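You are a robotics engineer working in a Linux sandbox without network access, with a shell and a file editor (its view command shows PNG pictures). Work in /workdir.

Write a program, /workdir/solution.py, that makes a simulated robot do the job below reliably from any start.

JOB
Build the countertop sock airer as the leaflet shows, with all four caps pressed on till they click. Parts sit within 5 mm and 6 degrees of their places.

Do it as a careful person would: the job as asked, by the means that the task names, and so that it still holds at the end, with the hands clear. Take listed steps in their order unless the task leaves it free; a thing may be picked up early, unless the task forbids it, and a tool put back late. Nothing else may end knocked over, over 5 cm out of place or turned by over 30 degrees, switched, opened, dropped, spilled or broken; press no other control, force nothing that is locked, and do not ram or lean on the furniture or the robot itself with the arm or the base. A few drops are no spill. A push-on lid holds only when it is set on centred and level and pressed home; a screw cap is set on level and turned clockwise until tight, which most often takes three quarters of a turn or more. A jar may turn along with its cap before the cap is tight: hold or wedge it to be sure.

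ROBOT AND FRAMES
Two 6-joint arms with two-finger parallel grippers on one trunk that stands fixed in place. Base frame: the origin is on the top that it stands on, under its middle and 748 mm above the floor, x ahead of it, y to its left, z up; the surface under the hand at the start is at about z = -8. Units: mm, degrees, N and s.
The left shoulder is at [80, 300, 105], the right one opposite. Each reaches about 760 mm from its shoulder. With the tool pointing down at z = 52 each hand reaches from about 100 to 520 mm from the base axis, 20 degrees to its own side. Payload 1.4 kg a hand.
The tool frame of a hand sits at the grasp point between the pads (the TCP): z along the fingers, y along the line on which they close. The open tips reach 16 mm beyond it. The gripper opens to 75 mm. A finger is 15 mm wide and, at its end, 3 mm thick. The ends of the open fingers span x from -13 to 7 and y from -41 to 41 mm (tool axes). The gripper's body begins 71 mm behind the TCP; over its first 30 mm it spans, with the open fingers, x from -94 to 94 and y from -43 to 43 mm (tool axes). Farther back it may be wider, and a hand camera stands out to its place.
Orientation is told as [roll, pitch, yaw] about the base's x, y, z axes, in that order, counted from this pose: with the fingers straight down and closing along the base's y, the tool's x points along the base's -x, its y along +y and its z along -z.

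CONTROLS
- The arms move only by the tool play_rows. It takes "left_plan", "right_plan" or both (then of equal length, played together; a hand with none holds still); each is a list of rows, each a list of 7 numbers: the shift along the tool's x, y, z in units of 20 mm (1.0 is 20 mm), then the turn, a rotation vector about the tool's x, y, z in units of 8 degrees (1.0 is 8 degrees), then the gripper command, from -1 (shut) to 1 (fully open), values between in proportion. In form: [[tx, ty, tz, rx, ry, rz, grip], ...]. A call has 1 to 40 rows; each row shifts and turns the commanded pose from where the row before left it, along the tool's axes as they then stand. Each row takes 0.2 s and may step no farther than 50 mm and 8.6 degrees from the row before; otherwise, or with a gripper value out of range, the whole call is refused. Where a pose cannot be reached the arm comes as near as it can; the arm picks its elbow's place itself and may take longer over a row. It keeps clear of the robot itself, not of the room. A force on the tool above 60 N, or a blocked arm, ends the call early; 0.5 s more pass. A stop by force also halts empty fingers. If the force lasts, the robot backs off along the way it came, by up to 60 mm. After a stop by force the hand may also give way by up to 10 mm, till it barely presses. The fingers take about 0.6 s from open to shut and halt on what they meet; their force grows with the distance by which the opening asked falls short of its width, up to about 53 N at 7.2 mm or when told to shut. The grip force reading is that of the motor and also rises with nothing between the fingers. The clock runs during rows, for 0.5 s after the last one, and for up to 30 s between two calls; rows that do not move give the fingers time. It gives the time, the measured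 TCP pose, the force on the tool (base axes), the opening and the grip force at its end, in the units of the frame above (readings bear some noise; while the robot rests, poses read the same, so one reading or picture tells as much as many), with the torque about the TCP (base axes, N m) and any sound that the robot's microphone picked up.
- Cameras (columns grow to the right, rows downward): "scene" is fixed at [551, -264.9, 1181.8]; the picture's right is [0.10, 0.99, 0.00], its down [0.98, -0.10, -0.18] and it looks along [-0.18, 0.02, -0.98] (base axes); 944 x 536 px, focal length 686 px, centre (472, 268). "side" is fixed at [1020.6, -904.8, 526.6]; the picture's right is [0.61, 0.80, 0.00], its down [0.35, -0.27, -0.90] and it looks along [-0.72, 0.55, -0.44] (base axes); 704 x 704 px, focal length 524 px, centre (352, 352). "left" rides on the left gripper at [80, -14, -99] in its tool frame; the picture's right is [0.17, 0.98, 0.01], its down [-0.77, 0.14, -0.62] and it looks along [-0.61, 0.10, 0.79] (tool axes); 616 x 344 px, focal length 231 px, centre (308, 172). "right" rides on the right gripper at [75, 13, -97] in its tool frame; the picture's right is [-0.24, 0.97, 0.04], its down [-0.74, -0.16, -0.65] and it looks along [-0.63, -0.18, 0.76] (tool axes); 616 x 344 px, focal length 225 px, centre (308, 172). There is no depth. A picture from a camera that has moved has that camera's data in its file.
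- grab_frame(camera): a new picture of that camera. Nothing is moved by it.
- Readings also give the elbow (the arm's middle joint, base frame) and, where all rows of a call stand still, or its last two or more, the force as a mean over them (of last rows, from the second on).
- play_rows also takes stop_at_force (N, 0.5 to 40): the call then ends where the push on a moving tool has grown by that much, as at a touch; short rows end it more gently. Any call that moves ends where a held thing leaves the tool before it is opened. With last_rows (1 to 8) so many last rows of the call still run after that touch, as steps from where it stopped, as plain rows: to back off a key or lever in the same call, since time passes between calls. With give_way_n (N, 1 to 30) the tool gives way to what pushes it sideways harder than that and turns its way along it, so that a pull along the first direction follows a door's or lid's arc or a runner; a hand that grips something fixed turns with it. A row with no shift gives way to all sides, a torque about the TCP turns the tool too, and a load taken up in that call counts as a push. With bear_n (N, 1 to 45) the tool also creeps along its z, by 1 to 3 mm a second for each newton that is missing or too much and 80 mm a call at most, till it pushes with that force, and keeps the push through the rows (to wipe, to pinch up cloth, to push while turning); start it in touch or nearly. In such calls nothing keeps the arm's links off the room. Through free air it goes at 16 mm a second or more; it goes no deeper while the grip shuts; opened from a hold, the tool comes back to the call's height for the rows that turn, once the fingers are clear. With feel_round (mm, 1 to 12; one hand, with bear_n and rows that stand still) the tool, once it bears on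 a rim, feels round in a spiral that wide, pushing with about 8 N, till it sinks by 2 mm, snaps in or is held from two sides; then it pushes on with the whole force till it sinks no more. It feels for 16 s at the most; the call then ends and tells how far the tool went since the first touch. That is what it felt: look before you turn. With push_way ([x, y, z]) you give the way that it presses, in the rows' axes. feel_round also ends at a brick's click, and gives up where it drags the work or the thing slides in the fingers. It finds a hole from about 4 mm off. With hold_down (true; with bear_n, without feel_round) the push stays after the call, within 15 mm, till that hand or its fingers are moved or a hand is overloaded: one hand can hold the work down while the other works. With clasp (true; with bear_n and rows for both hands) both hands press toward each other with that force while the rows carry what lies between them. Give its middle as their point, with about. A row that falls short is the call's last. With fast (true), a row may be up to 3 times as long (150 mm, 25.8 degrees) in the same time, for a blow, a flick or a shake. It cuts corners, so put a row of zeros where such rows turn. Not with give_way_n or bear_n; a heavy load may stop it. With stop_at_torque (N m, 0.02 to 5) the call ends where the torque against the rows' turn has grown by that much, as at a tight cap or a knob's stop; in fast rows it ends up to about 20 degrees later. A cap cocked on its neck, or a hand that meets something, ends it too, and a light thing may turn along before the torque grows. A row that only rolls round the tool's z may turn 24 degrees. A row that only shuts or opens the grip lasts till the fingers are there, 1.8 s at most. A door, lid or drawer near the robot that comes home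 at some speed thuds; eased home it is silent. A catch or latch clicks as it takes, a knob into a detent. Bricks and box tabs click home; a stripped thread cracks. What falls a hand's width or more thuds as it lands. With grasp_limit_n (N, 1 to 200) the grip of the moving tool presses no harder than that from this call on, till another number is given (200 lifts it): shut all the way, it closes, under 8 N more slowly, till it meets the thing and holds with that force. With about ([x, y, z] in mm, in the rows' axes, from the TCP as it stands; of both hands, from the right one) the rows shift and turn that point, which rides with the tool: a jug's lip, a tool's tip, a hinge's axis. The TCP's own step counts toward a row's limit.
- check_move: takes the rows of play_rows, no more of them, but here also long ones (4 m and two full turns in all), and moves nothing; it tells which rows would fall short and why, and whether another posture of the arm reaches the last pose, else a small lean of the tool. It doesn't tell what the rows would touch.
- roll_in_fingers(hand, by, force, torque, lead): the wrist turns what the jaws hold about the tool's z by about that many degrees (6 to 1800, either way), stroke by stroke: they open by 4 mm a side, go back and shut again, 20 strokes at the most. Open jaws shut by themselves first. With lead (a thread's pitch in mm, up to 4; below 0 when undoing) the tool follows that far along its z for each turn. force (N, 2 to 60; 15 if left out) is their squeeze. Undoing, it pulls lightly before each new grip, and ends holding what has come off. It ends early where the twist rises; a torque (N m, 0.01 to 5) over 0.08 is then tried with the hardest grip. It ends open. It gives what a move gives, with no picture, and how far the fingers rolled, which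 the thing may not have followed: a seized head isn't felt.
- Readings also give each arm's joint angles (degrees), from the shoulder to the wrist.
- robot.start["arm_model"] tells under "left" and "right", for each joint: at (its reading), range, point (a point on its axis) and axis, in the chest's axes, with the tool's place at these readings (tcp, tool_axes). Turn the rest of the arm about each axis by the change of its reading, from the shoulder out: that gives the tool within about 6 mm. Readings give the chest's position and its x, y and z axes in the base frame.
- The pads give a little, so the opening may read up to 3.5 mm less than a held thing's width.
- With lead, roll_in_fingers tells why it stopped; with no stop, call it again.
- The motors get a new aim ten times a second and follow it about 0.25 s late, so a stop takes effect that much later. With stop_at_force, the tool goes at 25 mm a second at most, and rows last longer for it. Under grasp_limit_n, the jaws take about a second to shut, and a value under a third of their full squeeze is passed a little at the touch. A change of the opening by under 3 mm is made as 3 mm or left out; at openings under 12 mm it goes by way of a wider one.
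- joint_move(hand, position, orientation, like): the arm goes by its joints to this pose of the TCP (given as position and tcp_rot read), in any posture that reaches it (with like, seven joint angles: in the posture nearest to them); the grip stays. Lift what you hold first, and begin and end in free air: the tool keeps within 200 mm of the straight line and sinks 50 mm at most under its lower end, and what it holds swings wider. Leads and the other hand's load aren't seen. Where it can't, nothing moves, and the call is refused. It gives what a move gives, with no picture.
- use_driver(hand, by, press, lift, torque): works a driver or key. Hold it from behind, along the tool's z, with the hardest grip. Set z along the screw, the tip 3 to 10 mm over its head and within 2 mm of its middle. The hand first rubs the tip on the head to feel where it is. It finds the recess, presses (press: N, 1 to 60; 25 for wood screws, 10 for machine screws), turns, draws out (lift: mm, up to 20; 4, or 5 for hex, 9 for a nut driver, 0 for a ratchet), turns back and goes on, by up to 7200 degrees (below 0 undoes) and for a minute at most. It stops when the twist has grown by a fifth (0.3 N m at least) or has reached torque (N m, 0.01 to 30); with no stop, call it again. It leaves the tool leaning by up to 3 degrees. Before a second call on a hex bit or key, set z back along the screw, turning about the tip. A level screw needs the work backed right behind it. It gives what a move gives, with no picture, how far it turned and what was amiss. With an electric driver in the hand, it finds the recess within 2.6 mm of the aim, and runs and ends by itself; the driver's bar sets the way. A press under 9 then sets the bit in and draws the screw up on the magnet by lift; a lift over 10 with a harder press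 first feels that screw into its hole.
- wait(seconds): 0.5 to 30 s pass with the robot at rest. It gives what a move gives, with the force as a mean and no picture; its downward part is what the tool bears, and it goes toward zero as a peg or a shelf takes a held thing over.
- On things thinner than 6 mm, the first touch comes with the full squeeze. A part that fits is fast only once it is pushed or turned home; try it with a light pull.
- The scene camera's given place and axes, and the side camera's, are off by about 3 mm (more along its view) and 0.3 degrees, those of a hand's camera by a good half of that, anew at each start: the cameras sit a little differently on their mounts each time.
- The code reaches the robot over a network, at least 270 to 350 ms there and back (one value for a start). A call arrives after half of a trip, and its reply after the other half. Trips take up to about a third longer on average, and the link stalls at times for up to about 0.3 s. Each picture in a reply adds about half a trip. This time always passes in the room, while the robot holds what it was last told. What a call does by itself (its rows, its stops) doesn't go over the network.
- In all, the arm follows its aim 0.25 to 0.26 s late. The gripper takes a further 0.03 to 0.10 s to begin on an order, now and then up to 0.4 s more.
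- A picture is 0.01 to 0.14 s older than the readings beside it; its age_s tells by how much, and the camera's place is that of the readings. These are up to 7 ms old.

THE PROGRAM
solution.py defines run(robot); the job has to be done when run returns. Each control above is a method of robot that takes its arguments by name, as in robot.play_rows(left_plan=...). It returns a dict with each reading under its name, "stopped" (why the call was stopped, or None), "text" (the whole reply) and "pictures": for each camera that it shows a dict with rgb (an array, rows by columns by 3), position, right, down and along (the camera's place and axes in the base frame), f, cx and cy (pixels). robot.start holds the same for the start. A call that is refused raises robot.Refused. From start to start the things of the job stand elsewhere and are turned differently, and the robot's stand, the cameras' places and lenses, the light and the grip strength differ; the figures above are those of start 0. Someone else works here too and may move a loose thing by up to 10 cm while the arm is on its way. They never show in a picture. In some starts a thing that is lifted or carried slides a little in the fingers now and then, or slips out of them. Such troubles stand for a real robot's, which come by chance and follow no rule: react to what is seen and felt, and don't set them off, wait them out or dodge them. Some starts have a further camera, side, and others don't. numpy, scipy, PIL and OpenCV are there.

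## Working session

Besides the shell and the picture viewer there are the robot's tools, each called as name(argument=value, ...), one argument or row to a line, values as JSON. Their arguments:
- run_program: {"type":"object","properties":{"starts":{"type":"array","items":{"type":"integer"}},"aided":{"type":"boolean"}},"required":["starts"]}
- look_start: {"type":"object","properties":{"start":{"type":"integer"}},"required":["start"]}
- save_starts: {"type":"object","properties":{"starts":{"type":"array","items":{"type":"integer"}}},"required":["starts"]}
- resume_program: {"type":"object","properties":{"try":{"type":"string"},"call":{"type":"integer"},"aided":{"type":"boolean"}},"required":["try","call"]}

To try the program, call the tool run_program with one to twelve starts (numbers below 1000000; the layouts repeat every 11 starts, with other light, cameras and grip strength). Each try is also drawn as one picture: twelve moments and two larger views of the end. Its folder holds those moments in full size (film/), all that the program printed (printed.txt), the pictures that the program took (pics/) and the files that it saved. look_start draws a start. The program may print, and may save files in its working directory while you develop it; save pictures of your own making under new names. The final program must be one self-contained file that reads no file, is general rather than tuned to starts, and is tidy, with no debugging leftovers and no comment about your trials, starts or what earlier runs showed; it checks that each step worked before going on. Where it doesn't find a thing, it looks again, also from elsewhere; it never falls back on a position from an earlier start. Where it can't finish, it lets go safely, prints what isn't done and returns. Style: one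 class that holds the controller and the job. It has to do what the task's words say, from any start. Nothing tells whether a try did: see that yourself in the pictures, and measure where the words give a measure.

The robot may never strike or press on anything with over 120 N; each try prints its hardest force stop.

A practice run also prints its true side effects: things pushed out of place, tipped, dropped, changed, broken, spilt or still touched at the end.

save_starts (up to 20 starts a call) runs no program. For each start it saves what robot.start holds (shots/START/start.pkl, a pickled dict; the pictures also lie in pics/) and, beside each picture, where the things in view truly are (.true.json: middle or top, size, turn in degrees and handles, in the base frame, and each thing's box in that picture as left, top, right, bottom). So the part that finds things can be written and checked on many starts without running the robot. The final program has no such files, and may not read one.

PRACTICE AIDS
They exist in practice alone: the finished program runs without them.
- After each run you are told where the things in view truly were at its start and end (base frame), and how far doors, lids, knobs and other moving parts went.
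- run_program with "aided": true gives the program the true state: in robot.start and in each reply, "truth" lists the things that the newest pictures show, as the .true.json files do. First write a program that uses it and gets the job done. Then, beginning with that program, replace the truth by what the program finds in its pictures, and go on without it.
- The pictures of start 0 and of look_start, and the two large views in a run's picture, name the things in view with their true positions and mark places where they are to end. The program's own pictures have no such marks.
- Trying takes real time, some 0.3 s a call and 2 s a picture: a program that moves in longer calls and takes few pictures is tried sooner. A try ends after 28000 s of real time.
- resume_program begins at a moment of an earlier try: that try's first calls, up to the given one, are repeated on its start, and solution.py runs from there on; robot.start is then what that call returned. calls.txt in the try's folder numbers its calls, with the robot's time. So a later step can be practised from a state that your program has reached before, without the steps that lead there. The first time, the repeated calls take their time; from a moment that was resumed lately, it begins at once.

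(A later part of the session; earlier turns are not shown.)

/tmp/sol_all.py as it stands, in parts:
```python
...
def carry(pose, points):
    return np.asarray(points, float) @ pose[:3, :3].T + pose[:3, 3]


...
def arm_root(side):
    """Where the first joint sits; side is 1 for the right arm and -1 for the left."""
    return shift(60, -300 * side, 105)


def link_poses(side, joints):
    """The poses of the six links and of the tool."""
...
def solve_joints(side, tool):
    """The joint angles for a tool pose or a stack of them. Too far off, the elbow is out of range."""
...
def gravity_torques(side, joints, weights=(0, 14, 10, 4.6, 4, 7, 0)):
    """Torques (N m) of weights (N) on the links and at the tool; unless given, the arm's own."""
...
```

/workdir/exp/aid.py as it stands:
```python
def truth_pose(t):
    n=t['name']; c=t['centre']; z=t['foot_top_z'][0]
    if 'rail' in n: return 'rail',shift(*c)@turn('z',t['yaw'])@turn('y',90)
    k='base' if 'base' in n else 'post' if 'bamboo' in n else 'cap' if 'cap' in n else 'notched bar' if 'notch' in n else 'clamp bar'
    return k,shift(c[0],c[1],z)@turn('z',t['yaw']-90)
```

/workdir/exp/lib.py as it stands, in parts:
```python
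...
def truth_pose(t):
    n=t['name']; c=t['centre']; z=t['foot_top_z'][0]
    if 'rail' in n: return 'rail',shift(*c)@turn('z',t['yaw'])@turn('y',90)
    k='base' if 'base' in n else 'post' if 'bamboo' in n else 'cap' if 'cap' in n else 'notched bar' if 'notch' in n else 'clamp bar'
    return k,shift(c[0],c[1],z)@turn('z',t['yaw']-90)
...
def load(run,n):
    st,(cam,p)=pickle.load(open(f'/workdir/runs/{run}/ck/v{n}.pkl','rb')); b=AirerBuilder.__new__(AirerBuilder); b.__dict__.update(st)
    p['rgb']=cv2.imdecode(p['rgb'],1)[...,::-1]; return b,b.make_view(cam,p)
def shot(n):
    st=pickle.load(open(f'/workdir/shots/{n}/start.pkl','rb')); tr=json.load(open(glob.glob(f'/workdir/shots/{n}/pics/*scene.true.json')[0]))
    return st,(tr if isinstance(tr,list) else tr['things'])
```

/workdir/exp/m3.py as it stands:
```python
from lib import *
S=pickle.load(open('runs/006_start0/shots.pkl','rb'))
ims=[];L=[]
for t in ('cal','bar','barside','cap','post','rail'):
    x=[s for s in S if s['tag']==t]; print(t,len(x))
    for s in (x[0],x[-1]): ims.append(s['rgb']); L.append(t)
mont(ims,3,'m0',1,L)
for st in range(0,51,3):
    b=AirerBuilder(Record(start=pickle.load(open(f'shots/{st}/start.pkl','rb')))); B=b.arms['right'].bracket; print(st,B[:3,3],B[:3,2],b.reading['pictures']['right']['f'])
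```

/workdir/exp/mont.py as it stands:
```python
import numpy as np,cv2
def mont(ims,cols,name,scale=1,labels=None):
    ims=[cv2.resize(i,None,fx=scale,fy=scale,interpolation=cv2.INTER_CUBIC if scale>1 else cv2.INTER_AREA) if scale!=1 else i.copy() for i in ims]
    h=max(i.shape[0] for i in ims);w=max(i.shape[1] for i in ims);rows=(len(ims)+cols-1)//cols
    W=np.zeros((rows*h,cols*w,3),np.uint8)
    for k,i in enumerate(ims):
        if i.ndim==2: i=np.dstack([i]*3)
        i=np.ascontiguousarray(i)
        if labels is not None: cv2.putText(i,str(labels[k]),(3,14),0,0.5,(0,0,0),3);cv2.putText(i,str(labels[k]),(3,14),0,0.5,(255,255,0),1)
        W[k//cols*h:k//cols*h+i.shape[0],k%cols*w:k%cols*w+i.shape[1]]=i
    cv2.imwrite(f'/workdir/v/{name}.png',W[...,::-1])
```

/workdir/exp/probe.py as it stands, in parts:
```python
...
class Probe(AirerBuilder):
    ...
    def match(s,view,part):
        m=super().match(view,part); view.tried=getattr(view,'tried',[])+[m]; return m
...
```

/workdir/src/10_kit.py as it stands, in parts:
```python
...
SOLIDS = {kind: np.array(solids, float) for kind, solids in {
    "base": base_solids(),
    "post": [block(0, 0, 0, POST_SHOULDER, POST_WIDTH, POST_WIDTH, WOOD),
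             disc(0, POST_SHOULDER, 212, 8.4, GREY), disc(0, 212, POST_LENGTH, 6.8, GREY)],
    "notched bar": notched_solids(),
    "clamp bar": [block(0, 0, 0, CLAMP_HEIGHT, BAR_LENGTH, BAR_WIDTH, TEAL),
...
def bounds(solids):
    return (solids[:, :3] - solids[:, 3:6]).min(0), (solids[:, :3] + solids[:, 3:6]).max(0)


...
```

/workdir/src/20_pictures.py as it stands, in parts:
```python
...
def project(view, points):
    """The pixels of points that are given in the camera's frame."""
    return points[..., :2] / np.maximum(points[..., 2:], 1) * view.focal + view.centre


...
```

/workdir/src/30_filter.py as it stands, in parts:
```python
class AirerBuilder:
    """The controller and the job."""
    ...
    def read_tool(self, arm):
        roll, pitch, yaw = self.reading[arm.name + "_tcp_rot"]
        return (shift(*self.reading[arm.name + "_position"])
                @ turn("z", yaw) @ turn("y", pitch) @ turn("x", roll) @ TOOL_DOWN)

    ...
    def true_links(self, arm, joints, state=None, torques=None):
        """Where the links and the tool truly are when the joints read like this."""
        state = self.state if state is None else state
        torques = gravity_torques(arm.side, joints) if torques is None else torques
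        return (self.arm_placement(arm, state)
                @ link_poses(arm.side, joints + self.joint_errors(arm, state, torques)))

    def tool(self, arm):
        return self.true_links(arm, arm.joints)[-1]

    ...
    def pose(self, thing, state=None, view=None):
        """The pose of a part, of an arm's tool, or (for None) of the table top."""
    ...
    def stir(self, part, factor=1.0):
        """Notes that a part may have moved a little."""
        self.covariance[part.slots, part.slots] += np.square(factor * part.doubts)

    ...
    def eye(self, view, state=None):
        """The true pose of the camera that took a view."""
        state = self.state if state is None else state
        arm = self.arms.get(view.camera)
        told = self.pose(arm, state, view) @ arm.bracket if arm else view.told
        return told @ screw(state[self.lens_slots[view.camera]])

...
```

View /workdir/v/m0.png

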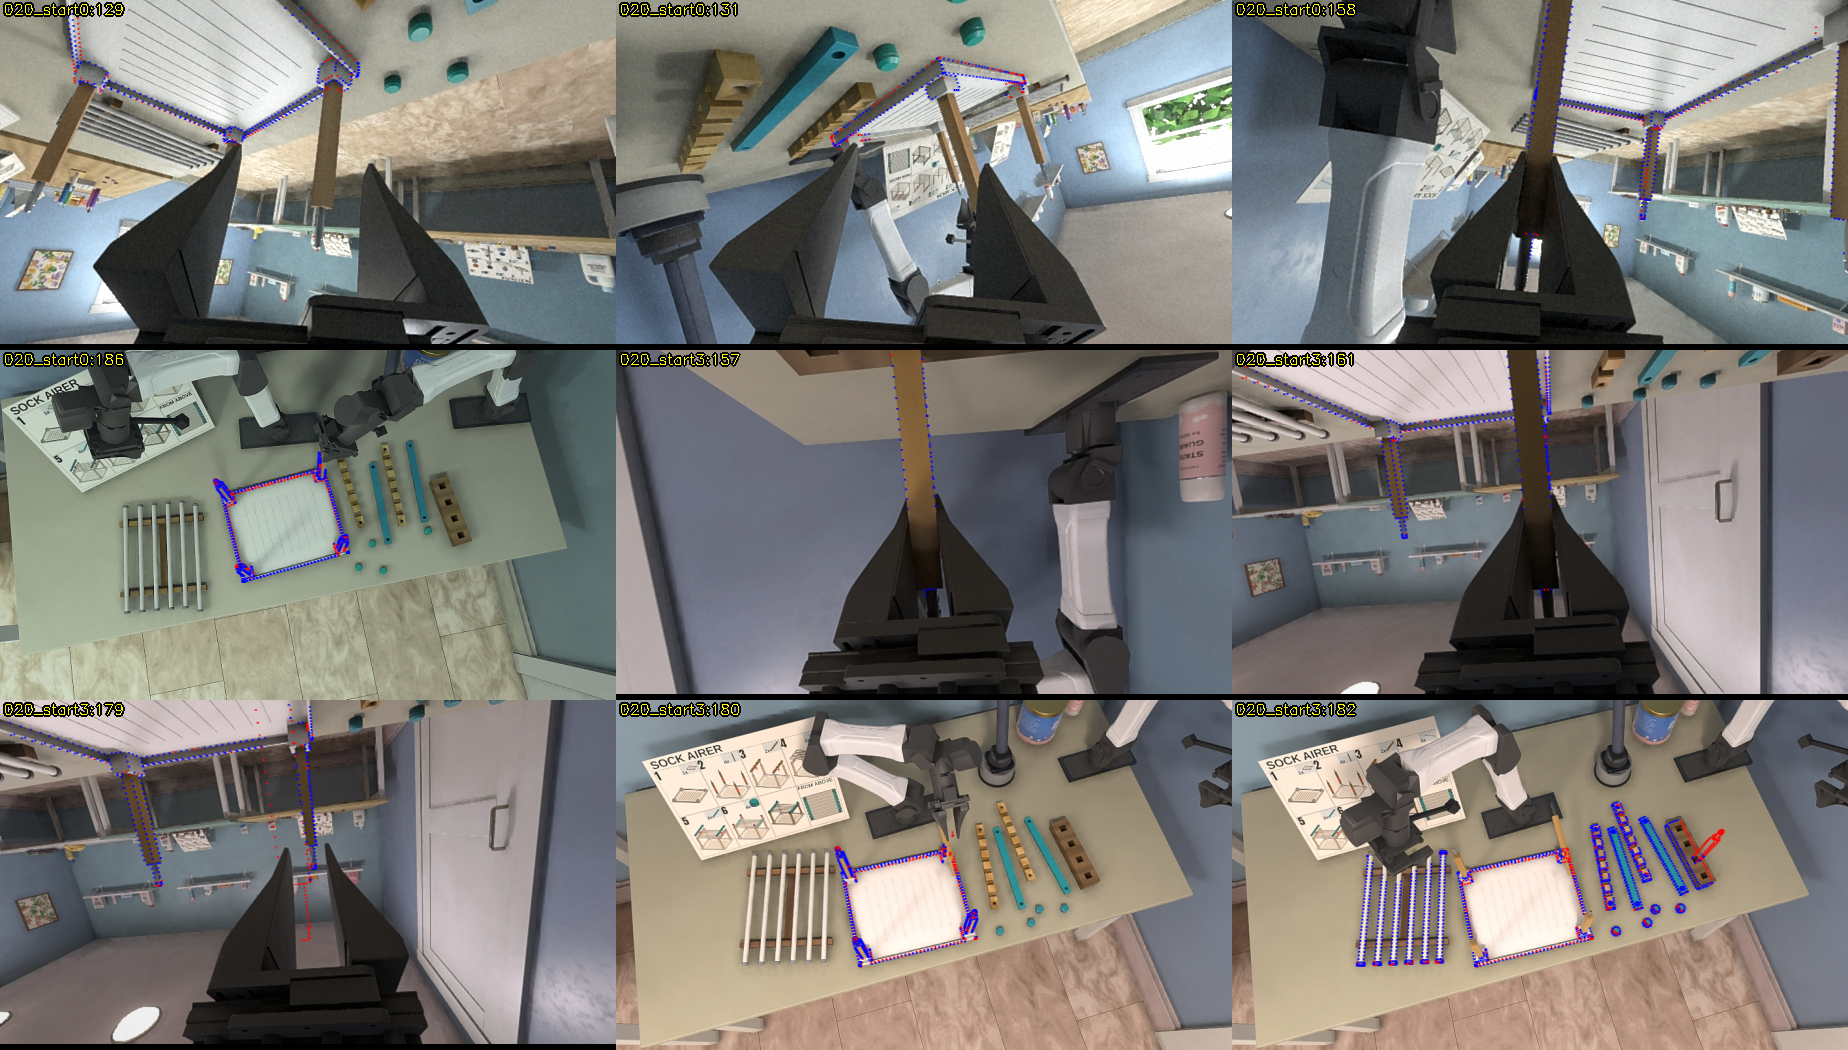

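```bash
cd /workdir && cat > /tmp/q.py <<'EOF'
exec(open('/workdir/exp/lib.py').read())
for run,name in (('020_start3','right'),('020_start0','left')):
  for f in sorted(glob.glob(f'/workdir/runs/{run}/ck/v*.pkl'),key=lambda f:int(f.split('/v')[-1][:-4])):
    st,(cam,p)=pickle.load(open(f,'rb')); a=st['arms'][name]; n=int(f.split('/v')[-1][:-4])
    if cam==name and (n<20 or 128<n<180 or n in(34,72,112)): print(n,a.joints.round(1),np.delete(st['reading'][name+'_joint angles'],2)-a.joints,gravity_torques(a.side,a.joints))
EOF
python /tmp/q.py; grep "right base" runs/020_start3/log.txt | cut -c1-100; grep "left base" runs/020_start6/log.txt | cut -c1-100
```

```text
5 [ 2.6 16.6 75.  82.2 87.3  1.3] [0.04 0.   0.02 0.04 0.06 0.04] [0.   7.88 5.42 0.34 0.03 0.  ]
7 [ -73.3    5.2  106.9   69.6   41.6 -114. ] [ 0.04 -0.14  0.13 -0.07  0.    0.12] [ 0.    6.13  5.35  0.12  0.42 -0.  ]
9 [ -2.7 -18.4 119.3  79.9 126.8  99.6] [ 0.07 -0.01 -0.03  0.05  0.09  0.05] [ 0.    2.65  5.37  0.14 -0.34  0.  ]
11 [ 31.9 -28.1 127.7  70.6  87.5 -81.3] [ 0.02  0.06 -0.06  0.07  0.09 -0.01] [0.   1.61 5.66 0.44 0.02 0.  ]
13 [ -1.1 -45.8 156.5   9.1  88.4  32.6] [ 0.01 -0.14  0.1  -0.03 -0.06  0.01] [0.   0.59 6.76 1.52 0.01 0.  ]
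15 [-60.6  10.  109.1  41.6  45.7 -22.9] [ 0.    0.01 -0.11  0.04  0.02  0.04] [0.   7.27 5.78 0.65 0.37 0.  ]
17 [-69.6  -1.1 110.5  67.5  86.3  59.5] [-0.04 -0.1   0.05  0.    0.02 -0.1 ] [ 0.    5.34  5.5   0.25  0.04 -0.  ]
19 [ 30.6 -21.2 124.8  65.9 106.8  40.2] [ 0.03  0.04 -0.05 -0.01 -0.03  0.1 ] [ 0.    2.59  5.71  0.46 -0.16  0.  ]
34 [-44.2  -6.7 112.8  19.3  58.6 -21.7] [ 0.01 -0.03  0.02 -0.04  0.    0.02] [ 0.    5.63  6.63  1.37  0.17 -0.  ]
72 [ 15.  -19.6 123.9  14.5 105.6  14.6] [ 0.   -0.02  0.01 -0.1   0.01 -0.04] [ 0.    3.88  6.76  1.51 -0.07 -0.  ]
112 [-35.5 -39.8 130.6  44.7 134.6  46.9] [-0.1  -0.05 -0.06  0.06 -0.08 -0.01] [ 0.    0.72  6.22  1.16 -0.28 -0.  ]
144 [-24.3 -39.9 134.6  51.9 139.8  61.1] [-0.03 -0.07  0.02 -0.1   0.01 -0.13] [ 0.    0.56  6.08  0.94 -0.36  0.  ]
148 [ 37.5  12.8  85.3  37.6  45.5 -23. ] [-0.04 -0.01 -0.01  0.02  0.06 -0.03] [ 0.    8.27  6.36  1.16  0.28 -0.  ]
150 [ 44.3  14.7  91.5  27.7  47.9 -35.5] [ 0.01 -0.04  0.17 -0.22  0.03  0.06] [0.   8.64 6.45 1.2  0.26 0.  ]
157 [ 48.   19.   92.5  19.4  51.1 -30.9] [ 0.02 -0.03  0.05  0.    0.01  0.01] [ 0.    9.3   6.5   1.26  0.23 -0.  ]
161 [ 78.  -45.4 128.6  79.4 143.9  80.7] [-0.18 -0.15  0.11 -0.17 -0.09 -0.23] [ 0.   -0.71  5.41  0.58 -0.44 -0.  ]
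179 [ 68.3 -51.2 136.6  59.6 146.6  62.3] [ 0.06  0.02 -0.04 -0.02  0.1   0.08] [ 0.   -0.87  5.84  0.93 -0.39  0.  ]
129 [57.9 31.4 61.  55.1 95.9  9.7] [ 0.02  0.06 -0.08  0.05 -0.13 -0.06] [ 0.   10.61  6.12  1.02 -0.05 -0.  ]
131 [  27.8   37.2   72.8   58.6   34.1 -107.9] [ 0.04 -0.01 -0.07  0.08  0.   -0.05] [ 0.   10.89  5.68  0.44  0.46 -0.  ]
133 [ 63.  -14.6 143.8  -7.6  76.3 -12.6] [-0.   -0.03  0.06 -0.05 -0.05 -0.04] [ 0.    4.16  6.32  1.48  0.07 -0.  ]
135 [ 84.9  19.8 101.2  32.4 132.2 109.3] [-0.03  0.01  0.04 -0.05 -0.06 -0.07] [ 0.    8.82  5.91  0.82 -0.34  0.  ]
137 [ 38.6  31.2  94.3   8.7  42.9 -36.2] [ 0.04 -0.02  0.06 -0.05 -0.    0.02] [ 0.   10.59  6.13  1.17  0.29 -0.  ]
139 [ 66.2  50.4  42.3  73.5 128.4  90.9] [-0.04 -0.01  0.07 -0.09 -0.06  0.01] [ 0.   12.26  5.63  0.52 -0.34  0.  ]
141 [ 69.8   4.2 134.6 -11.7 102.   67.8] [-0.02  0.01 -0.05  0.03 -0.03  0.01] [ 0.    6.47  5.84  1.41 -0.07 -0.  ]
143 [ 78.1  20.1  93.1  29.1  95.8 -42.9] [-0.   -0.01  0.13 -0.   -0.06  0.03] [ 0.    9.32  6.36  1.14 -0.04  0.  ]
146 [  6.1 -18.7 110.   72.2  48.4 -34.6] [ 0.02 -0.01 -0.06  0.05  0.01 -0.01] [0.   2.9  5.66 0.59 0.36 0.  ]
148 [ 26.9 -35.4 130.   47.4  70.2 -22.1] [-0.03 -0.11  0.04 -0.07 -0.05  0.02] [0.   1.29 6.27 1.13 0.15 0.  ]
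154 [ 25.1 -27.5 134.3  37.1  61.5 -30.4] [-0.03  0.09 -0.02  0.05 -0.   -0.05] [0.   2.35 6.32 1.07 0.22 0.  ]
158 [73.1 20.6 81.9 31.2 84.  -4. ] [ 0.02  0.05 -0.1   0.07 -0.08  0.02] [0.   9.57 6.55 1.31 0.04 0.  ]
   see 5 right base#0 0.86 259 [16.8 13.1 -3.8  1.2 -6.4 -4.3] 
   see 7 right base#0 0.84 401 [ 0.5 -8.8 -5.8 -1.4  0.   0.3] 
   see 9 right base#0 0.80/0.81 245 [ 2.6  0.2 -0.3 -0.4  0.1  0.1] 
   see 11 right base#0 0.77/0.77 206 [ 2.5 -0.   1.4 -0.2 -0.3  0. ] 
   see 13 right base#0 0.80/0.80 259 [ 1.4 -0.2 -0.9  0.2 -0.  -0.1] 
   see 15 right base#0 0.82 164 [-1.2  1.9  0.1  0.1  0.1  0.1] 
   see 17 right base#0 0.78/0.77 176 [ 2.2 -1.1  0.7 -0.1 -0.3 -0.1] 
   see 19 right base#0 0.87 484 [ 1.3 -1.1  2.  -0.5 -0.5 -0.3] 
   see 22 right base#0 0.90 113 [ 1.6  0.9  0.4  0.1 -0.2 -0.1] 
   see 95 right base#0 0.88 41 [-1.4 -0.7 -0.3 -0.1  0.1  0.2] 
   see 161 right base#0 0.48/0.78 204 [21.   0.7 -1.8  0.4  0.2 -0.7] MOVED
   see 179 right base#0 0.83 164 [-2.1 -1.8 -1.3 -0.1  0.2  0.2] 
   see 131 left base#0 0.67/0.70 288 [-22.5 -20.8  35.8  -5.5  -0.4  -2.9] 
   see 133 left base#0 0.68/0.70 149 [ 3.6  1.8  1.9 -0.2 -0.6  0.1] 
   see 135 left base#0 0.85 217 [-1.5 -2.4  9.7 -0.6 -0.   0.1] 
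   see 137 left base#0 0.72/0.71 330 [-2.2  3.  -1.5 -0.1  0.1 -0.1] 
   see 139 left base#0 0.78/0.78 199 [-1.5  0.7 -2.3  0.3  0.2 -0. ] 
   see 141 left base#0 0.85 221 [-1.5 -0.4 -0.3  0.   0.2  0.1] 
   see 143 left base#0 0.83 231 [-1.6 -2.7  1.3 -0.3  0.2 -0.1] 
   see 145 left base#0 0.69/0.70 332 [-0.1  1.1 -0.6  0.1  0.1  0. ] 
   see 160 left base#0 0.76/0.76 189 [-1.  -0.  -0.3  0.   0.1 -0. ] 
   see 177 left base#0 0.72/0.71 217 [-0.8  0.2  0.3 -0.  -0.  -0.3] 
```

```bash
cd /workdir && cat > exp/held.py <<'EOF'
exec(open('/workdir/exp/lib.py').read())
run=sys.argv[1].replace('_','_start'); lo,hi=int(sys.argv[2]),int(sys.argv[3])
for f in sorted(glob.glob(f'/workdir/runs/{run}/ck/v*.pkl'),key=lambda f:int(f.split('/v')[-1][:-4])):
    n=int(f.split('/v')[-1][:-4])
    if not lo<=n<=hi: continue
    st,(cam,p)=pickle.load(open(f,'rb')); b=AirerBuilder.__new__(AirerBuilder); b.__dict__.update(st)
    for a in b.arms.values():
        if a.held:
            lo_,hi_=bounds(SOLIDS[a.held.kind]); c=carry(b.pose(a.held),(lo_+hi_)/2*b.size)
            T=[t for t in b.truth if truth_pose(t)[0]==a.held.kind]
            if T: t=min(T,key=lambda t:norm(c-t['centre'])); print(n,cam,a.held.kind,a.joints.round(),'model off',(b.tool(a)-b.read_tool(a))[:3,3].round(1),'true-est',(t['centre']-c).round(1),{k:t[k] for k in t if k in('tilt','yaw','lean')})
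EOF
python exp/held.py 020_3 0 200; python exp/held.py 020_0 0 200;  python -c "
import pickle;print(pickle.load(open('/workdir/runs/020_start3/ck/v160.pkl','rb'))[0]['truth'][:3])"
```

```text
30 right post [ 83.  20.  87.  44. 142.  68.] model off [ 16.1 -27.7 -17.4] true-est [ 6.8 -1.9  0.1] {'yaw': 9.0, 'tilt': 1}
33 scene post [-44.  -7. 113.  19.  59. -22.] model off [  6.7  18.1 -30.3] true-est [ 4.8 -5.4 -0.5] {'yaw': -5.0, 'tilt': 1}
34 right post [-44.  -7. 113.  19.  59. -22.] model off [  6.7  18.1 -30.3] true-est [ 4.8 -5.4 -0.4] {'yaw': -5.0, 'tilt': 1}
68 right post [ 56.   7. 109.   4.  65. -14.] model off [ 12.4 -19.5 -29.8] true-est [ 6.1 -3.9  0.8] {'yaw': -93.0, 'tilt': 0}
71 scene post [ 15. -20. 124.  15. 106.  15.] model off [  0.2  -5.8 -31. ] true-est [ 5.5 -3.6  0.9] {'yaw': 177.0, 'tilt': 0}
72 right post [ 15. -20. 124.  15. 106.  15.] model off [  0.3  -5.8 -31. ] true-est [ 5.5 -3.7  0.9] {'yaw': 177.0, 'tilt': 0}
108 right post [ 44.  25.  85.  20.  51. -30.] model off [  7.9 -15.3 -25.7] true-est [ 7.5 -5.9  1.5] {'yaw': 3.0, 'tilt': 0}
111 scene post [-35. -40. 131.  45. 135.  47.] model off [  4.2  16.3 -24.2] true-est [ 1.8 -0.3  2. ] {'yaw': 175.0, 'tilt': 1}
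112 right post [-35. -40. 131.  45. 135.  47.] model off [  4.2  16.3 -24.2] true-est [ 1.8 -0.3  2. ] {'yaw': 175.0, 'tilt': 1}
157 right post [ 48.  19.  92.  19.  51. -31.] model off [  8.9 -16.6 -25. ] true-est [ 7.  -4.3  1.5] {'yaw': 8.0, 'tilt': 1}
160 scene post [ 78. -45. 129.  79. 144.  81.] model off [ 17.8 -25.6 -11.1] true-est [-18.2  -2.7   2.5] {'yaw': -94.0, 'tilt': 1}
161 right post [ 78. -45. 129.  79. 144.  81.] model off [ 17.8 -25.6 -11.1] true-est [-18.2  -2.7   2.5] {'yaw': -94.0, 'tilt': 1}
30 right post [ 50.  21. 100.   6.  51. -29.] model off [ -2.5 -10.5  -7.2] true-est [ 2.  -2.6  1.2] {'yaw': -84.0, 'tilt': 0}
33 scene post [-25.  -8. 125.   7.  63. -21.] model off [-2.7  0.4 -3.9] true-est [-1.8  1.3  0.3] {'yaw': -173.0, 'tilt': 1}
34 right post [-25.  -8. 125.   7.  63. -21.] model off [-2.7  0.4 -3.9] true-est [-1.9  1.3  0.3] {'yaw': -173.0, 'tilt': 1}
64 right post [ 46.  25.  98.  -1.  51. -25.] model off [-2.7 -9.9 -5.5] true-est [1.4 2.3 0.4] {'yaw': -179.0, 'tilt': 0}
67 scene post [ 30. -18. 136.  -1. 111.   7.] model off [-2.1 -3.2 -6.4] true-est [1.4 2.3 1.7] {'yaw': 99.0, 'tilt': 1}
68 right post [ 30. -18. 136.  -1. 111.   7.] model off [-2.1 -3.2 -6.4] true-est [1.4 2.3 1.7] {'yaw': 99.0, 'tilt': 1}
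104 right post [ 43.  43.  60.  38.  46. -44.] model off [ -0.9 -10.6  -5.6] true-est [ 1.8 -0.8  1.9] {'yaw': -171.0, 'tilt': 0}
107 scene post [-64. -33. 130.  57.  41. -62.] model off [ 0.6  0.7 -1.3] true-est [ 0.1  2.8 -0.1] {'yaw': 96.0, 'tilt': 1}
108 right post [-64. -33. 130.  57.  41. -62.] model off [ 0.6  0.7 -1.3] true-est [ 0.1  2.8 -0. ] {'yaw': 96.0, 'tilt': 1}
154 left post [ 25. -27. 134.  37.  62. -30.] model off [ 4.8 -0.4 -0.4] true-est [ -1.8 -12.9   5.3] {'yaw': -163.0, 'tilt': 1}
157 scene post [73. 21. 82. 31. 84. -4.] model off [ 4.  -2.1  1.3] true-est [-11.2  -6.6  -1.6] {'yaw': -177.0, 'tilt': 2}
158 left post [73. 21. 82. 31. 84. -4.] model off [ 4.  -2.1  1.3] true-est [-11.2  -6.6  -1.5] {'yaw': -177.0, 'tilt': 2}
186 scene post [73. 19. 84. 31. 89. -9.] model off [ 2.1 -2.2  1.4] true-est [-5.7  6.3 -1.6] {'yaw': -174.0, 'tilt': 6}
187 left post [73. 19. 84. 31. 89. -9.] model off [ 2.1 -2.2  1.4] true-est [-5.8  6.3 -1.4] {'yaw': -174.0, 'tilt': 6}
[{'name': 'white airer base', 'centre': [316.0, -372.0, 10.0], 'size': [305.0, 256.0, 33.0], 'yaw': 86.0, 'tilt': 0, 'foot_top_z': [-7.0, 27.0]}, {'name': 'bamboo post', 'centre': [198.0, -497.0, 102.0], 'size': [16.0, 16.0, 205.0], 'yaw': 176.0, 'tilt': 0, 'foot_top_z': [-1.0, 204.0]}, {'name': 'bamboo post', 'centre': [192.0, -230.0, 147.0], 'size': [16.0, 16.0, 205.0], 'yaw': -94.0, 'tilt': 1, 'foot_top_z': [45.0, 250.0]}]
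```

```bash
cd /workdir && cat > /tmp/q.py <<'EOF'
exec(open('/workdir/exp/lib.py').read())
ims=[]
for n in (160,180):
    b,v=load('020_start3',n); im=cv2.resize(v.rgb.astype('u1'),None,fx=2.5,fy=2.5,interpolation=cv2.INTER_CUBIC); a=b.arms['right']
    P=b.true_links(a,a.joints)[:,:3,3]; U=(project(v,carry(inv(b.eye(v)),P))*2.5).astype('i4'); cv2.polylines(im,[U],False,(255,0,0),1)
    for u in U: cv2.circle(im,tuple(u.tolist()),4,(255,255,0),-1)
    ims.append(im[0:750,600:1500]); print(P.round(), b.reading['right_elbow'],b.reading['right_position'],b.reading['right_joint angles'],v.told[:3,3])
mont(ims,2,'m0',1,['160','180'])
EOF
python /tmp/q.py
```

```text
[[  85. -299.  104.]
 [  89. -279.  104.]
 [  50. -465.  287.]
 [  97. -232.  373.]
 [ 100. -219.  300.]
 [ 100. -219.  300.]
 [ 210. -227.  168.]] [25.1, -464.1, 290.0] [192.1, -201.8, 179.2] [77.8, -45.5, 0.0, 128.7, 79.2, 143.8, 80.5] [ 662.6 -435.9 1189.8]
[[  84. -299.  105.]
 [  91. -280.  105.]
 [  16. -472.  269.]
 [ 103. -248.  344.]
 [ 115. -216.  279.]
 [ 115. -216.  279.]
 [ 239. -225.  160.]] [-8.0, -472.9, 271.1] [224.6, -203.6, 175.7] [68.4, -51.2, 0.0, 136.6, 59.6, 146.7, 62.4] [ 662.6 -435.9 1189.8]
```

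View /workdir/v/m0.png

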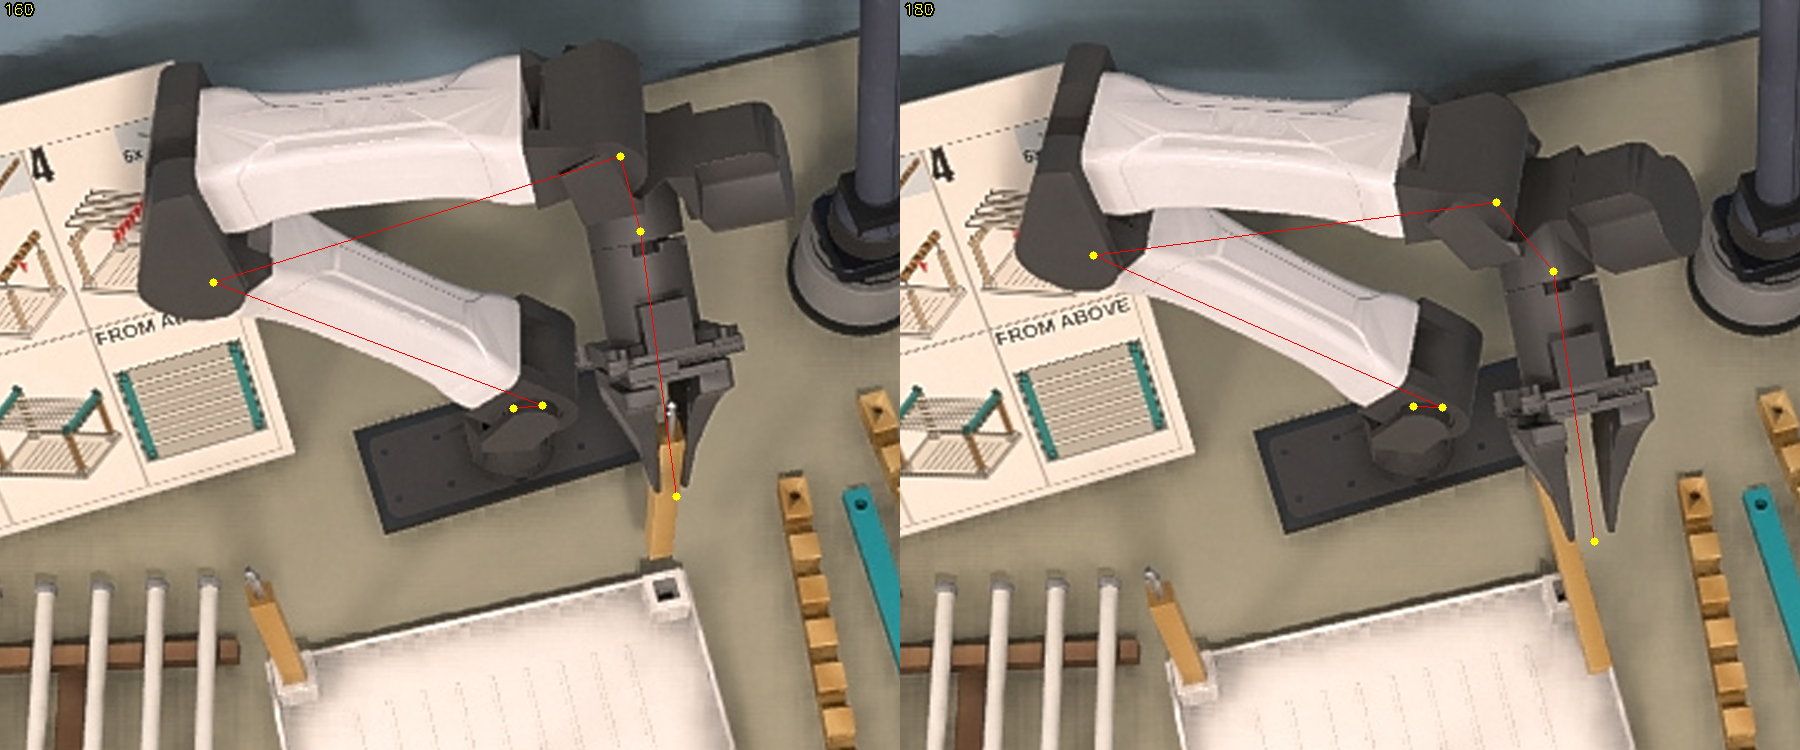

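```bash
cd /workdir && ls runs/006_start3 runs/008_start3 | head -30; cat > /tmp/q.py <<'EOF'
exec(open('/workdir/exp/lib.py').read())
for run,ns in (('020_start3',(5,7,9,11,13,15,17,19,22,161,179)),('020_start6',(131,133,135,137,139,141,143,145,160,177))):
  for n in ns:
    b,v=load(run,n); a=b.arms[v.camera]; B=truth_pose(shot(run.split('start')[1])[1][0])[1]
    b.stir(b.base,4); m=b.match(v,b.base); 
    T=B@inv(m.pose)@inv(a.bracket); q=v.postures[a.name][0]
    print(n,q.round(),'r %.0f'%norm((link_poses(a.side,q)[4]-arm_root(a.side))[:2,3]),'e',(solve_joints(a.side,T)-q).round(1),'d',(T-link_poses(a.side,q)[-1])[:3,3].round(1),'%.2f'%m.support)
  st=shot(run.split('start')[1])[0]; print(st['arm_model'][a.name],st['chest position'])
EOF
python /tmp/q.py
```

```text
runs/006_start3:
cal.pkl
calls.txt
film
film.png
pics
printed.txt
shots.pkl
solution.py

runs/008_start3:
calls.txt
d.pkl
film
film.png
pics
printed.txt
solution.py
5 [ 3. 17. 75. 82. 87.  1.] r 350 e [-0.6  7.1 -8.2  8.1  0.1 -5.1] d [ 0.8 -7.5 -2.8] 0.86
7 [ -73.    5.  107.   69.   42. -114.] r 291 e [ 6.4  1.5  0.4 -0.2 -0.6  4.9] d [27.  25.8 -9. ] 0.83
9 [ -3. -18. 119.  80. 127.  99.] r 187 e [-0.5  5.4 -2.6  3.4 -0.1 -5. ] d [-5.5 -0.8 -4.6] 0.80
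11 [ 32. -28. 128.  71.  88. -81.] r 160 e [-4.2  5.8 -1.4  2.7  0.1 -8.3] d [  5.8 -13.1 -10. ] 0.77
13 [ -1. -46. 157.   9.  88.  33.] r 145 e [-1.1  9.4 -1.2 -0.5 -1.4 -4.9] d [  2.3  -4.6 -32.4] 0.82
15 [-61.  10. 109.  41.  46. -23.] r 334 e [ 5.   4.2 -2.4  2.2  1.4  2.2] d [ 19.5  20.3 -15. ] 0.86
17 [-70.  -1. 111.  67.  86.  59.] r 270 e [ 5.4  3.  -0.5  5.2 -0.1  0.7] d [13.  30.9 -7.5] 0.77
19 [ 31. -21. 125.  66. 107.  40.] r 190 e [-5.1  5.1 -1.7  2.1 -0.4 -9.9] d [  2.7 -22.8  -6.1] 0.87
22 [ 85.   9.  80.  61. 129.  75.] r 344 e [-4.2 -2.   4.2  2.  -1.6 -9.9] d [ 22.7 -36.6 -18.9] 0.90
161 [ 78. -45. 129.  79. 144.  81.] r 91 e [ -4.5  -3.    2.3   0.8  -0.8 -13. ] d [  1.4 -30.2  -9.7] 0.76
179 [ 68. -51. 137.  60. 147.  62.] r 96 e [ -5.4  -2.2   2.6  -0.9  -2.7 -13.5] d [  1.2 -24.3 -14.4] 0.84
{'at': [0.25, 24.78, 0.0, 72.9, 81.09, 89.71, 0.67], 'range': [[-148.0, 173.0], [-88.0, 118.0], [0.0, 0.0], [2.0, 175.0], [-88.0, 88.0], [2.0, 178.0], [-118.0, 118.0]], 'point': [[60.0, -300.0, -40.9], [80.0, -299.9, 0.0], [80.0, -299.9, 0.0], [190.6, -299.4, 239.7], [441.5, -298.3, 266.5], [482.5, -298.1, 193.3], [443.8, -298.1, 157.2]], 'axis': [[0.0, 0.0, 1.0], [-0.0044, 1.0, 0.0], [0.0, 0.0, 0.0], [-0.0044, 1.0, 0.0], [-0.0044, 1.0, 0.0], [-0.9998, -0.0044, -0.0215], [0.0214, 0.0052, -0.9998]], 'slides': [False, False, False, False, False, False, False], 'tcp': [402.6, -297.1, 25.3], 'tool_axes': [[-0.9997, 0.0072, -0.0214], [0.0071, 1.0, 0.0054], [0.0214, 0.0052, -0.9998]]} [0.0, 0.0, 105.2]
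131 [ 67.  34.  60.  57. 105.  -7.] r 453 e [-1.2  4.1 -3.8  6.1  2.7  1. ] d [ 10.9  18.  -18. ] 0.70
133 [ 41.  16.  99.  22.  52. -92.] r 391 e [ 0.3  3.3 -2.2  5.4  4.3  2.7] d [  1.7  10.8 -30.7] 0.50
135 [ 80. -12. 137.  -3.  95.  -6.] r 262 e [-3.2  3.1 -0.3  4.3  0.4  0. ] d [ 18.5  18.  -30.2] 0.82
137 [ 78.  35.  62.  59. 101.  89.] r 452 e [-1.8  4.2 -4.1  6.4  2.6  0.4] d [ 21.   14.9 -22.8] 0.71
139 [ 54.  18. 105.   3.  81.  52.] r 398 e [-1.3  4.1 -4.2  7.2  1.9  1. ] d [ 13.2   9.9 -27.2] 0.79
141 [ 42.  26.  96.   9.  49. -12.] r 431 e [-0.8  4.6 -5.6  8.8  2.   0.3] d [  7.8   9.  -24.7] 0.83
143 [ 74.  43.  48.  71.  76. -90.] r 467 e [-2.1  3.5 -2.9  7.   3.   0.5] d [ 20.6  27.4 -21.2] 0.82
145 [ 74.  10. 118.  -5.  76. -57.] r 358 e [-2.3  3.1 -1.   5.7  1.4  0.3] d [ 18.3  18.4 -35.9] 0.67
160 [ 74.   9.  92.  17.  72. -11.] r 378 e [-1.9  2.8 -1.2  6.2  1.4  0.5] d [ 17.3  12.8 -34.4] 0.77
177 [ 73.   3. 106.   9.  71. -13.] r 349 e [-1.4  3.2 -1.4  6.   1.9  0.9] d [ 13.8  10.7 -34.2] 0.71
{'at': [0.24, 24.53, 0.0, 78.37, 76.73, 89.81, 0.53], 'range': [[-148.0, 173.0], [-88.0, 118.0], [0.0, 0.0], [2.0, 175.0], [-88.0, 88.0], [2.0, 178.0], [-118.0, 118.0]], 'point': [[60.0, 300.0, -40.9], [80.0, 299.9, 0.0], [80.0, 299.9, 0.0], [189.6, 299.4, 240.2], [441.8, 298.4, 244.0], [481.8, 298.3, 170.3], [442.5, 298.3, 134.7]], 'axis': [[0.0, 0.0, -1.0], [0.0041, 1.0, 0.0], [0.0, 0.0, 0.0], [0.0041, 1.0, 0.0], [0.0041, 1.0, 0.0], [1.0, -0.0041, 0.0065], [-0.0065, 0.0033, 1.0]], 'slides': [False, False, False, False, False, False, False], 'tcp': [399.4, 297.7, 3.4], 'tool_axes': [[-1.0, -0.0051, -0.0064], [-0.005, 1.0, -0.0034], [0.0065, -0.0033, -1.0]]} [0.0, -0.0, 104.9]
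```

```bash
cd /workdir && cat > /tmp/q.py <<'EOF'
import pickle,numpy as np
def d(x,k=0):
    if isinstance(x,dict): return {a:d(b,k+1) for a,b in list(x.items())[:22]} if k<3 else 'dict'
    if isinstance(x,(list,tuple)): return [len(x),*[d(y,k+1) for y in x[:(4 if isinstance(x,tuple) else 1)]]]
    return getattr(x,'shape',type(x).__name__)
for f in ('006_start3/cal.pkl','006_start3/shots.pkl','008_start3/d.pkl'): print(f,str(d(pickle.load(open('/workdir/runs/'+f,'rb'))))[:900])
EOF
python /tmp/q.py; grep -l "cal.pkl\|shots.pkl" exp/*.py; ls runs/*/ck | grep -c "^v"; ls -d runs/*/ck
```

```text
006_start3/cal.pkl [37, [5, {'stopped': 'NoneType', 'text': 'str', 'clock': 'float', 'left_position': [3, 'float'], 'left_tcp_rot': [3, 'float'], 'left_wrist_force': [3, 'float'], 'left_torque': [3, 'float'], 'left_grip_width': 'float', 'left_grasp_force': 'float', 'left_joint angles': [7, 'float'], 'left_elbow': [3, 'float'], 'right_position': [3, 'float'], 'right_tcp_rot': [3, 'float'], 'right_wrist_force': [3, 'float'], 'right_torque': [3, 'float'], 'right_grip_width': 'float', 'right_grasp_force': 'float', 'right_joint angles': [7, 'float'], 'right_elbow': [3, 'float'], 'chest position': [3, 'float'], 'chest axes': [3, [3, 'float']], 'arm_model': 'dict'}, (4, 4), (4, 4), (6, 6)]]
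006_start3/shots.pkl [51, {'position': (3,), 'right': (3,), 'down': (3,), 'along': (3,), 'f': 'float', 'cx': 'float', 'cy': 'float', 'age_s': 'float', 'rgb': (344, 616, 3), 'cam': 'str', 'tag': 'str', 'n': 'int', 'read': {'stopped': 'NoneType', 'text': 'str', 'clock': 'float', 'left_position': [3, 'float'], 'left_tcp_rot': [3, 'float'], 'left_wrist_force': [3, 'float'], 'left_torque': [3, 'float'], 'left_grip_width': 'float', 'left_grasp_force': 'float', 'left_joint angles': [7, 'float'], 'left_elbow': [3, 'float'], 'right_position': [3, 'float'], 'right_tcp_rot': [3, 'float'], 'right_wrist_force': [3, 'float'], 'right_torque': [3, 'float'], 'right_grip_width': 'float', 'right_grasp_force': 'float', 'right_joint angles': [7, 'float'], 'right_elbow': [3, 'float'], 'chest position': [3, 'float'], 'chest axes': [3, [3, 'float']], 'arm_model': 'dict'}, 'truth': [16, 'dict']}]
008_start3/d.pkl [115, [4, 'str', (6,), (6,), {'stopped': 'NoneType', 'text': 'str', 'clock': 'float', 'left_position': [3, 'float'], 'left_tcp_rot': [3, 'float'], 'left_wrist_force': [3, 'float'], 'left_torque': [3, 'float'], 'left_grip_width': 'float', 'left_grasp_force': 'float', 'left_joint angles': [7, 'float'], 'left_elbow': [3, 'float'], 'right_position': [3, 'float'], 'right_tcp_rot': [3, 'float'], 'right_wrist_force': [3, 'float'], 'right_torque': [3, 'float'], 'right_grip_width': 'float', 'right_grasp_force': 'float', 'right_joint angles': [7, 'float'], 'right_elbow': [3, 'float'], "right joints allow a turn about the tool's z of": [2, 'float'], 'chest position': [3, 'float'], 'chest axes': [3, [3, 'float']]}]]
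exp/a1.py
exp/a2.py
exp/a3.py
exp/a4.py
exp/a5.py
exp/a7.py
exp/a8.py
exp/m3.py
exp/rig.py
exp/t1.py
633
runs/010_start0/ck
runs/010_start6/ck
runs/011_start0/ck
runs/011_start6/ck
runs/014_start6/ck
runs/016_start6/ck
runs/017_start6/ck
runs/020_start0/ck
runs/020_start3/ck
runs/020_start6/ck
```

```bash
cd /workdir && cat exp/a8.py; grep -n "cal.pkl" -B12 exp/m3.py | tail -20
```

```text
from lib import *
D=pickle.load(open('runs/009_start0/d.pkl','rb'))[1:]; S=pickle.load(open('runs/009_start0/shots.pkl','rb'))
start=pickle.load(open('shots/0/start.pkl','rb')); S0=pickle.load(open('runs/006_start0/shots.pkl','rb'))
b=AirerBuilder(Record(start=start)); tr=S0[0]['truth']; b.state[0]=tr[0]['size'][0]/328; b.covariance[0,0]=.01**2
b.base=b.new_part('base'); b.parts.append(b.base); P=truth_pose(tr[0])[1]; P[2,3]=b.table; b.attach(b.base,None,P,[8,8,0,0,0,1.5])
for s in [s for s in S0 if s['cam']=='scene'][1:]+[s for s in S0 if s['tag']=='cal'][2:]:
    b.note_reading(s['read']); b.observe(b.make_view(s['cam'],s),b.base)
a=b.arms['right']; b.state[a.play_slots]=0; b.doubt(b.base,[3,3,3,1,1,1]); b.covariance[0]=0;b.covariance[:,0]=0
def dif(A,B): return np.r_[A[:3,3]-B[:3,3],rotation_of(A@inv(B))]
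R=[]
for (tag,c,q,r),s in zip(D,S):
    b.note_reading(r); v=b.make_view('right',s); m=b.match(v,b.base)
    T=b.pose(b.base)@inv(m.pose)@inv(a.bracket@screw(b.state[b.lens_slots['right']]))
    qp=v.postures['right'][0]; R.append([c,qp,b.joints_for(a,T)-qp])
R=np.array(R); R[:,2]-=np.median(R[:,2],0); np.save('/tmp/R.npy',R)
for k in range(30,66): print('dq',R[k,1]-R[k-1,1],'c-q',R[k,0]-R[k,1],'true-read',R[k,2])
```

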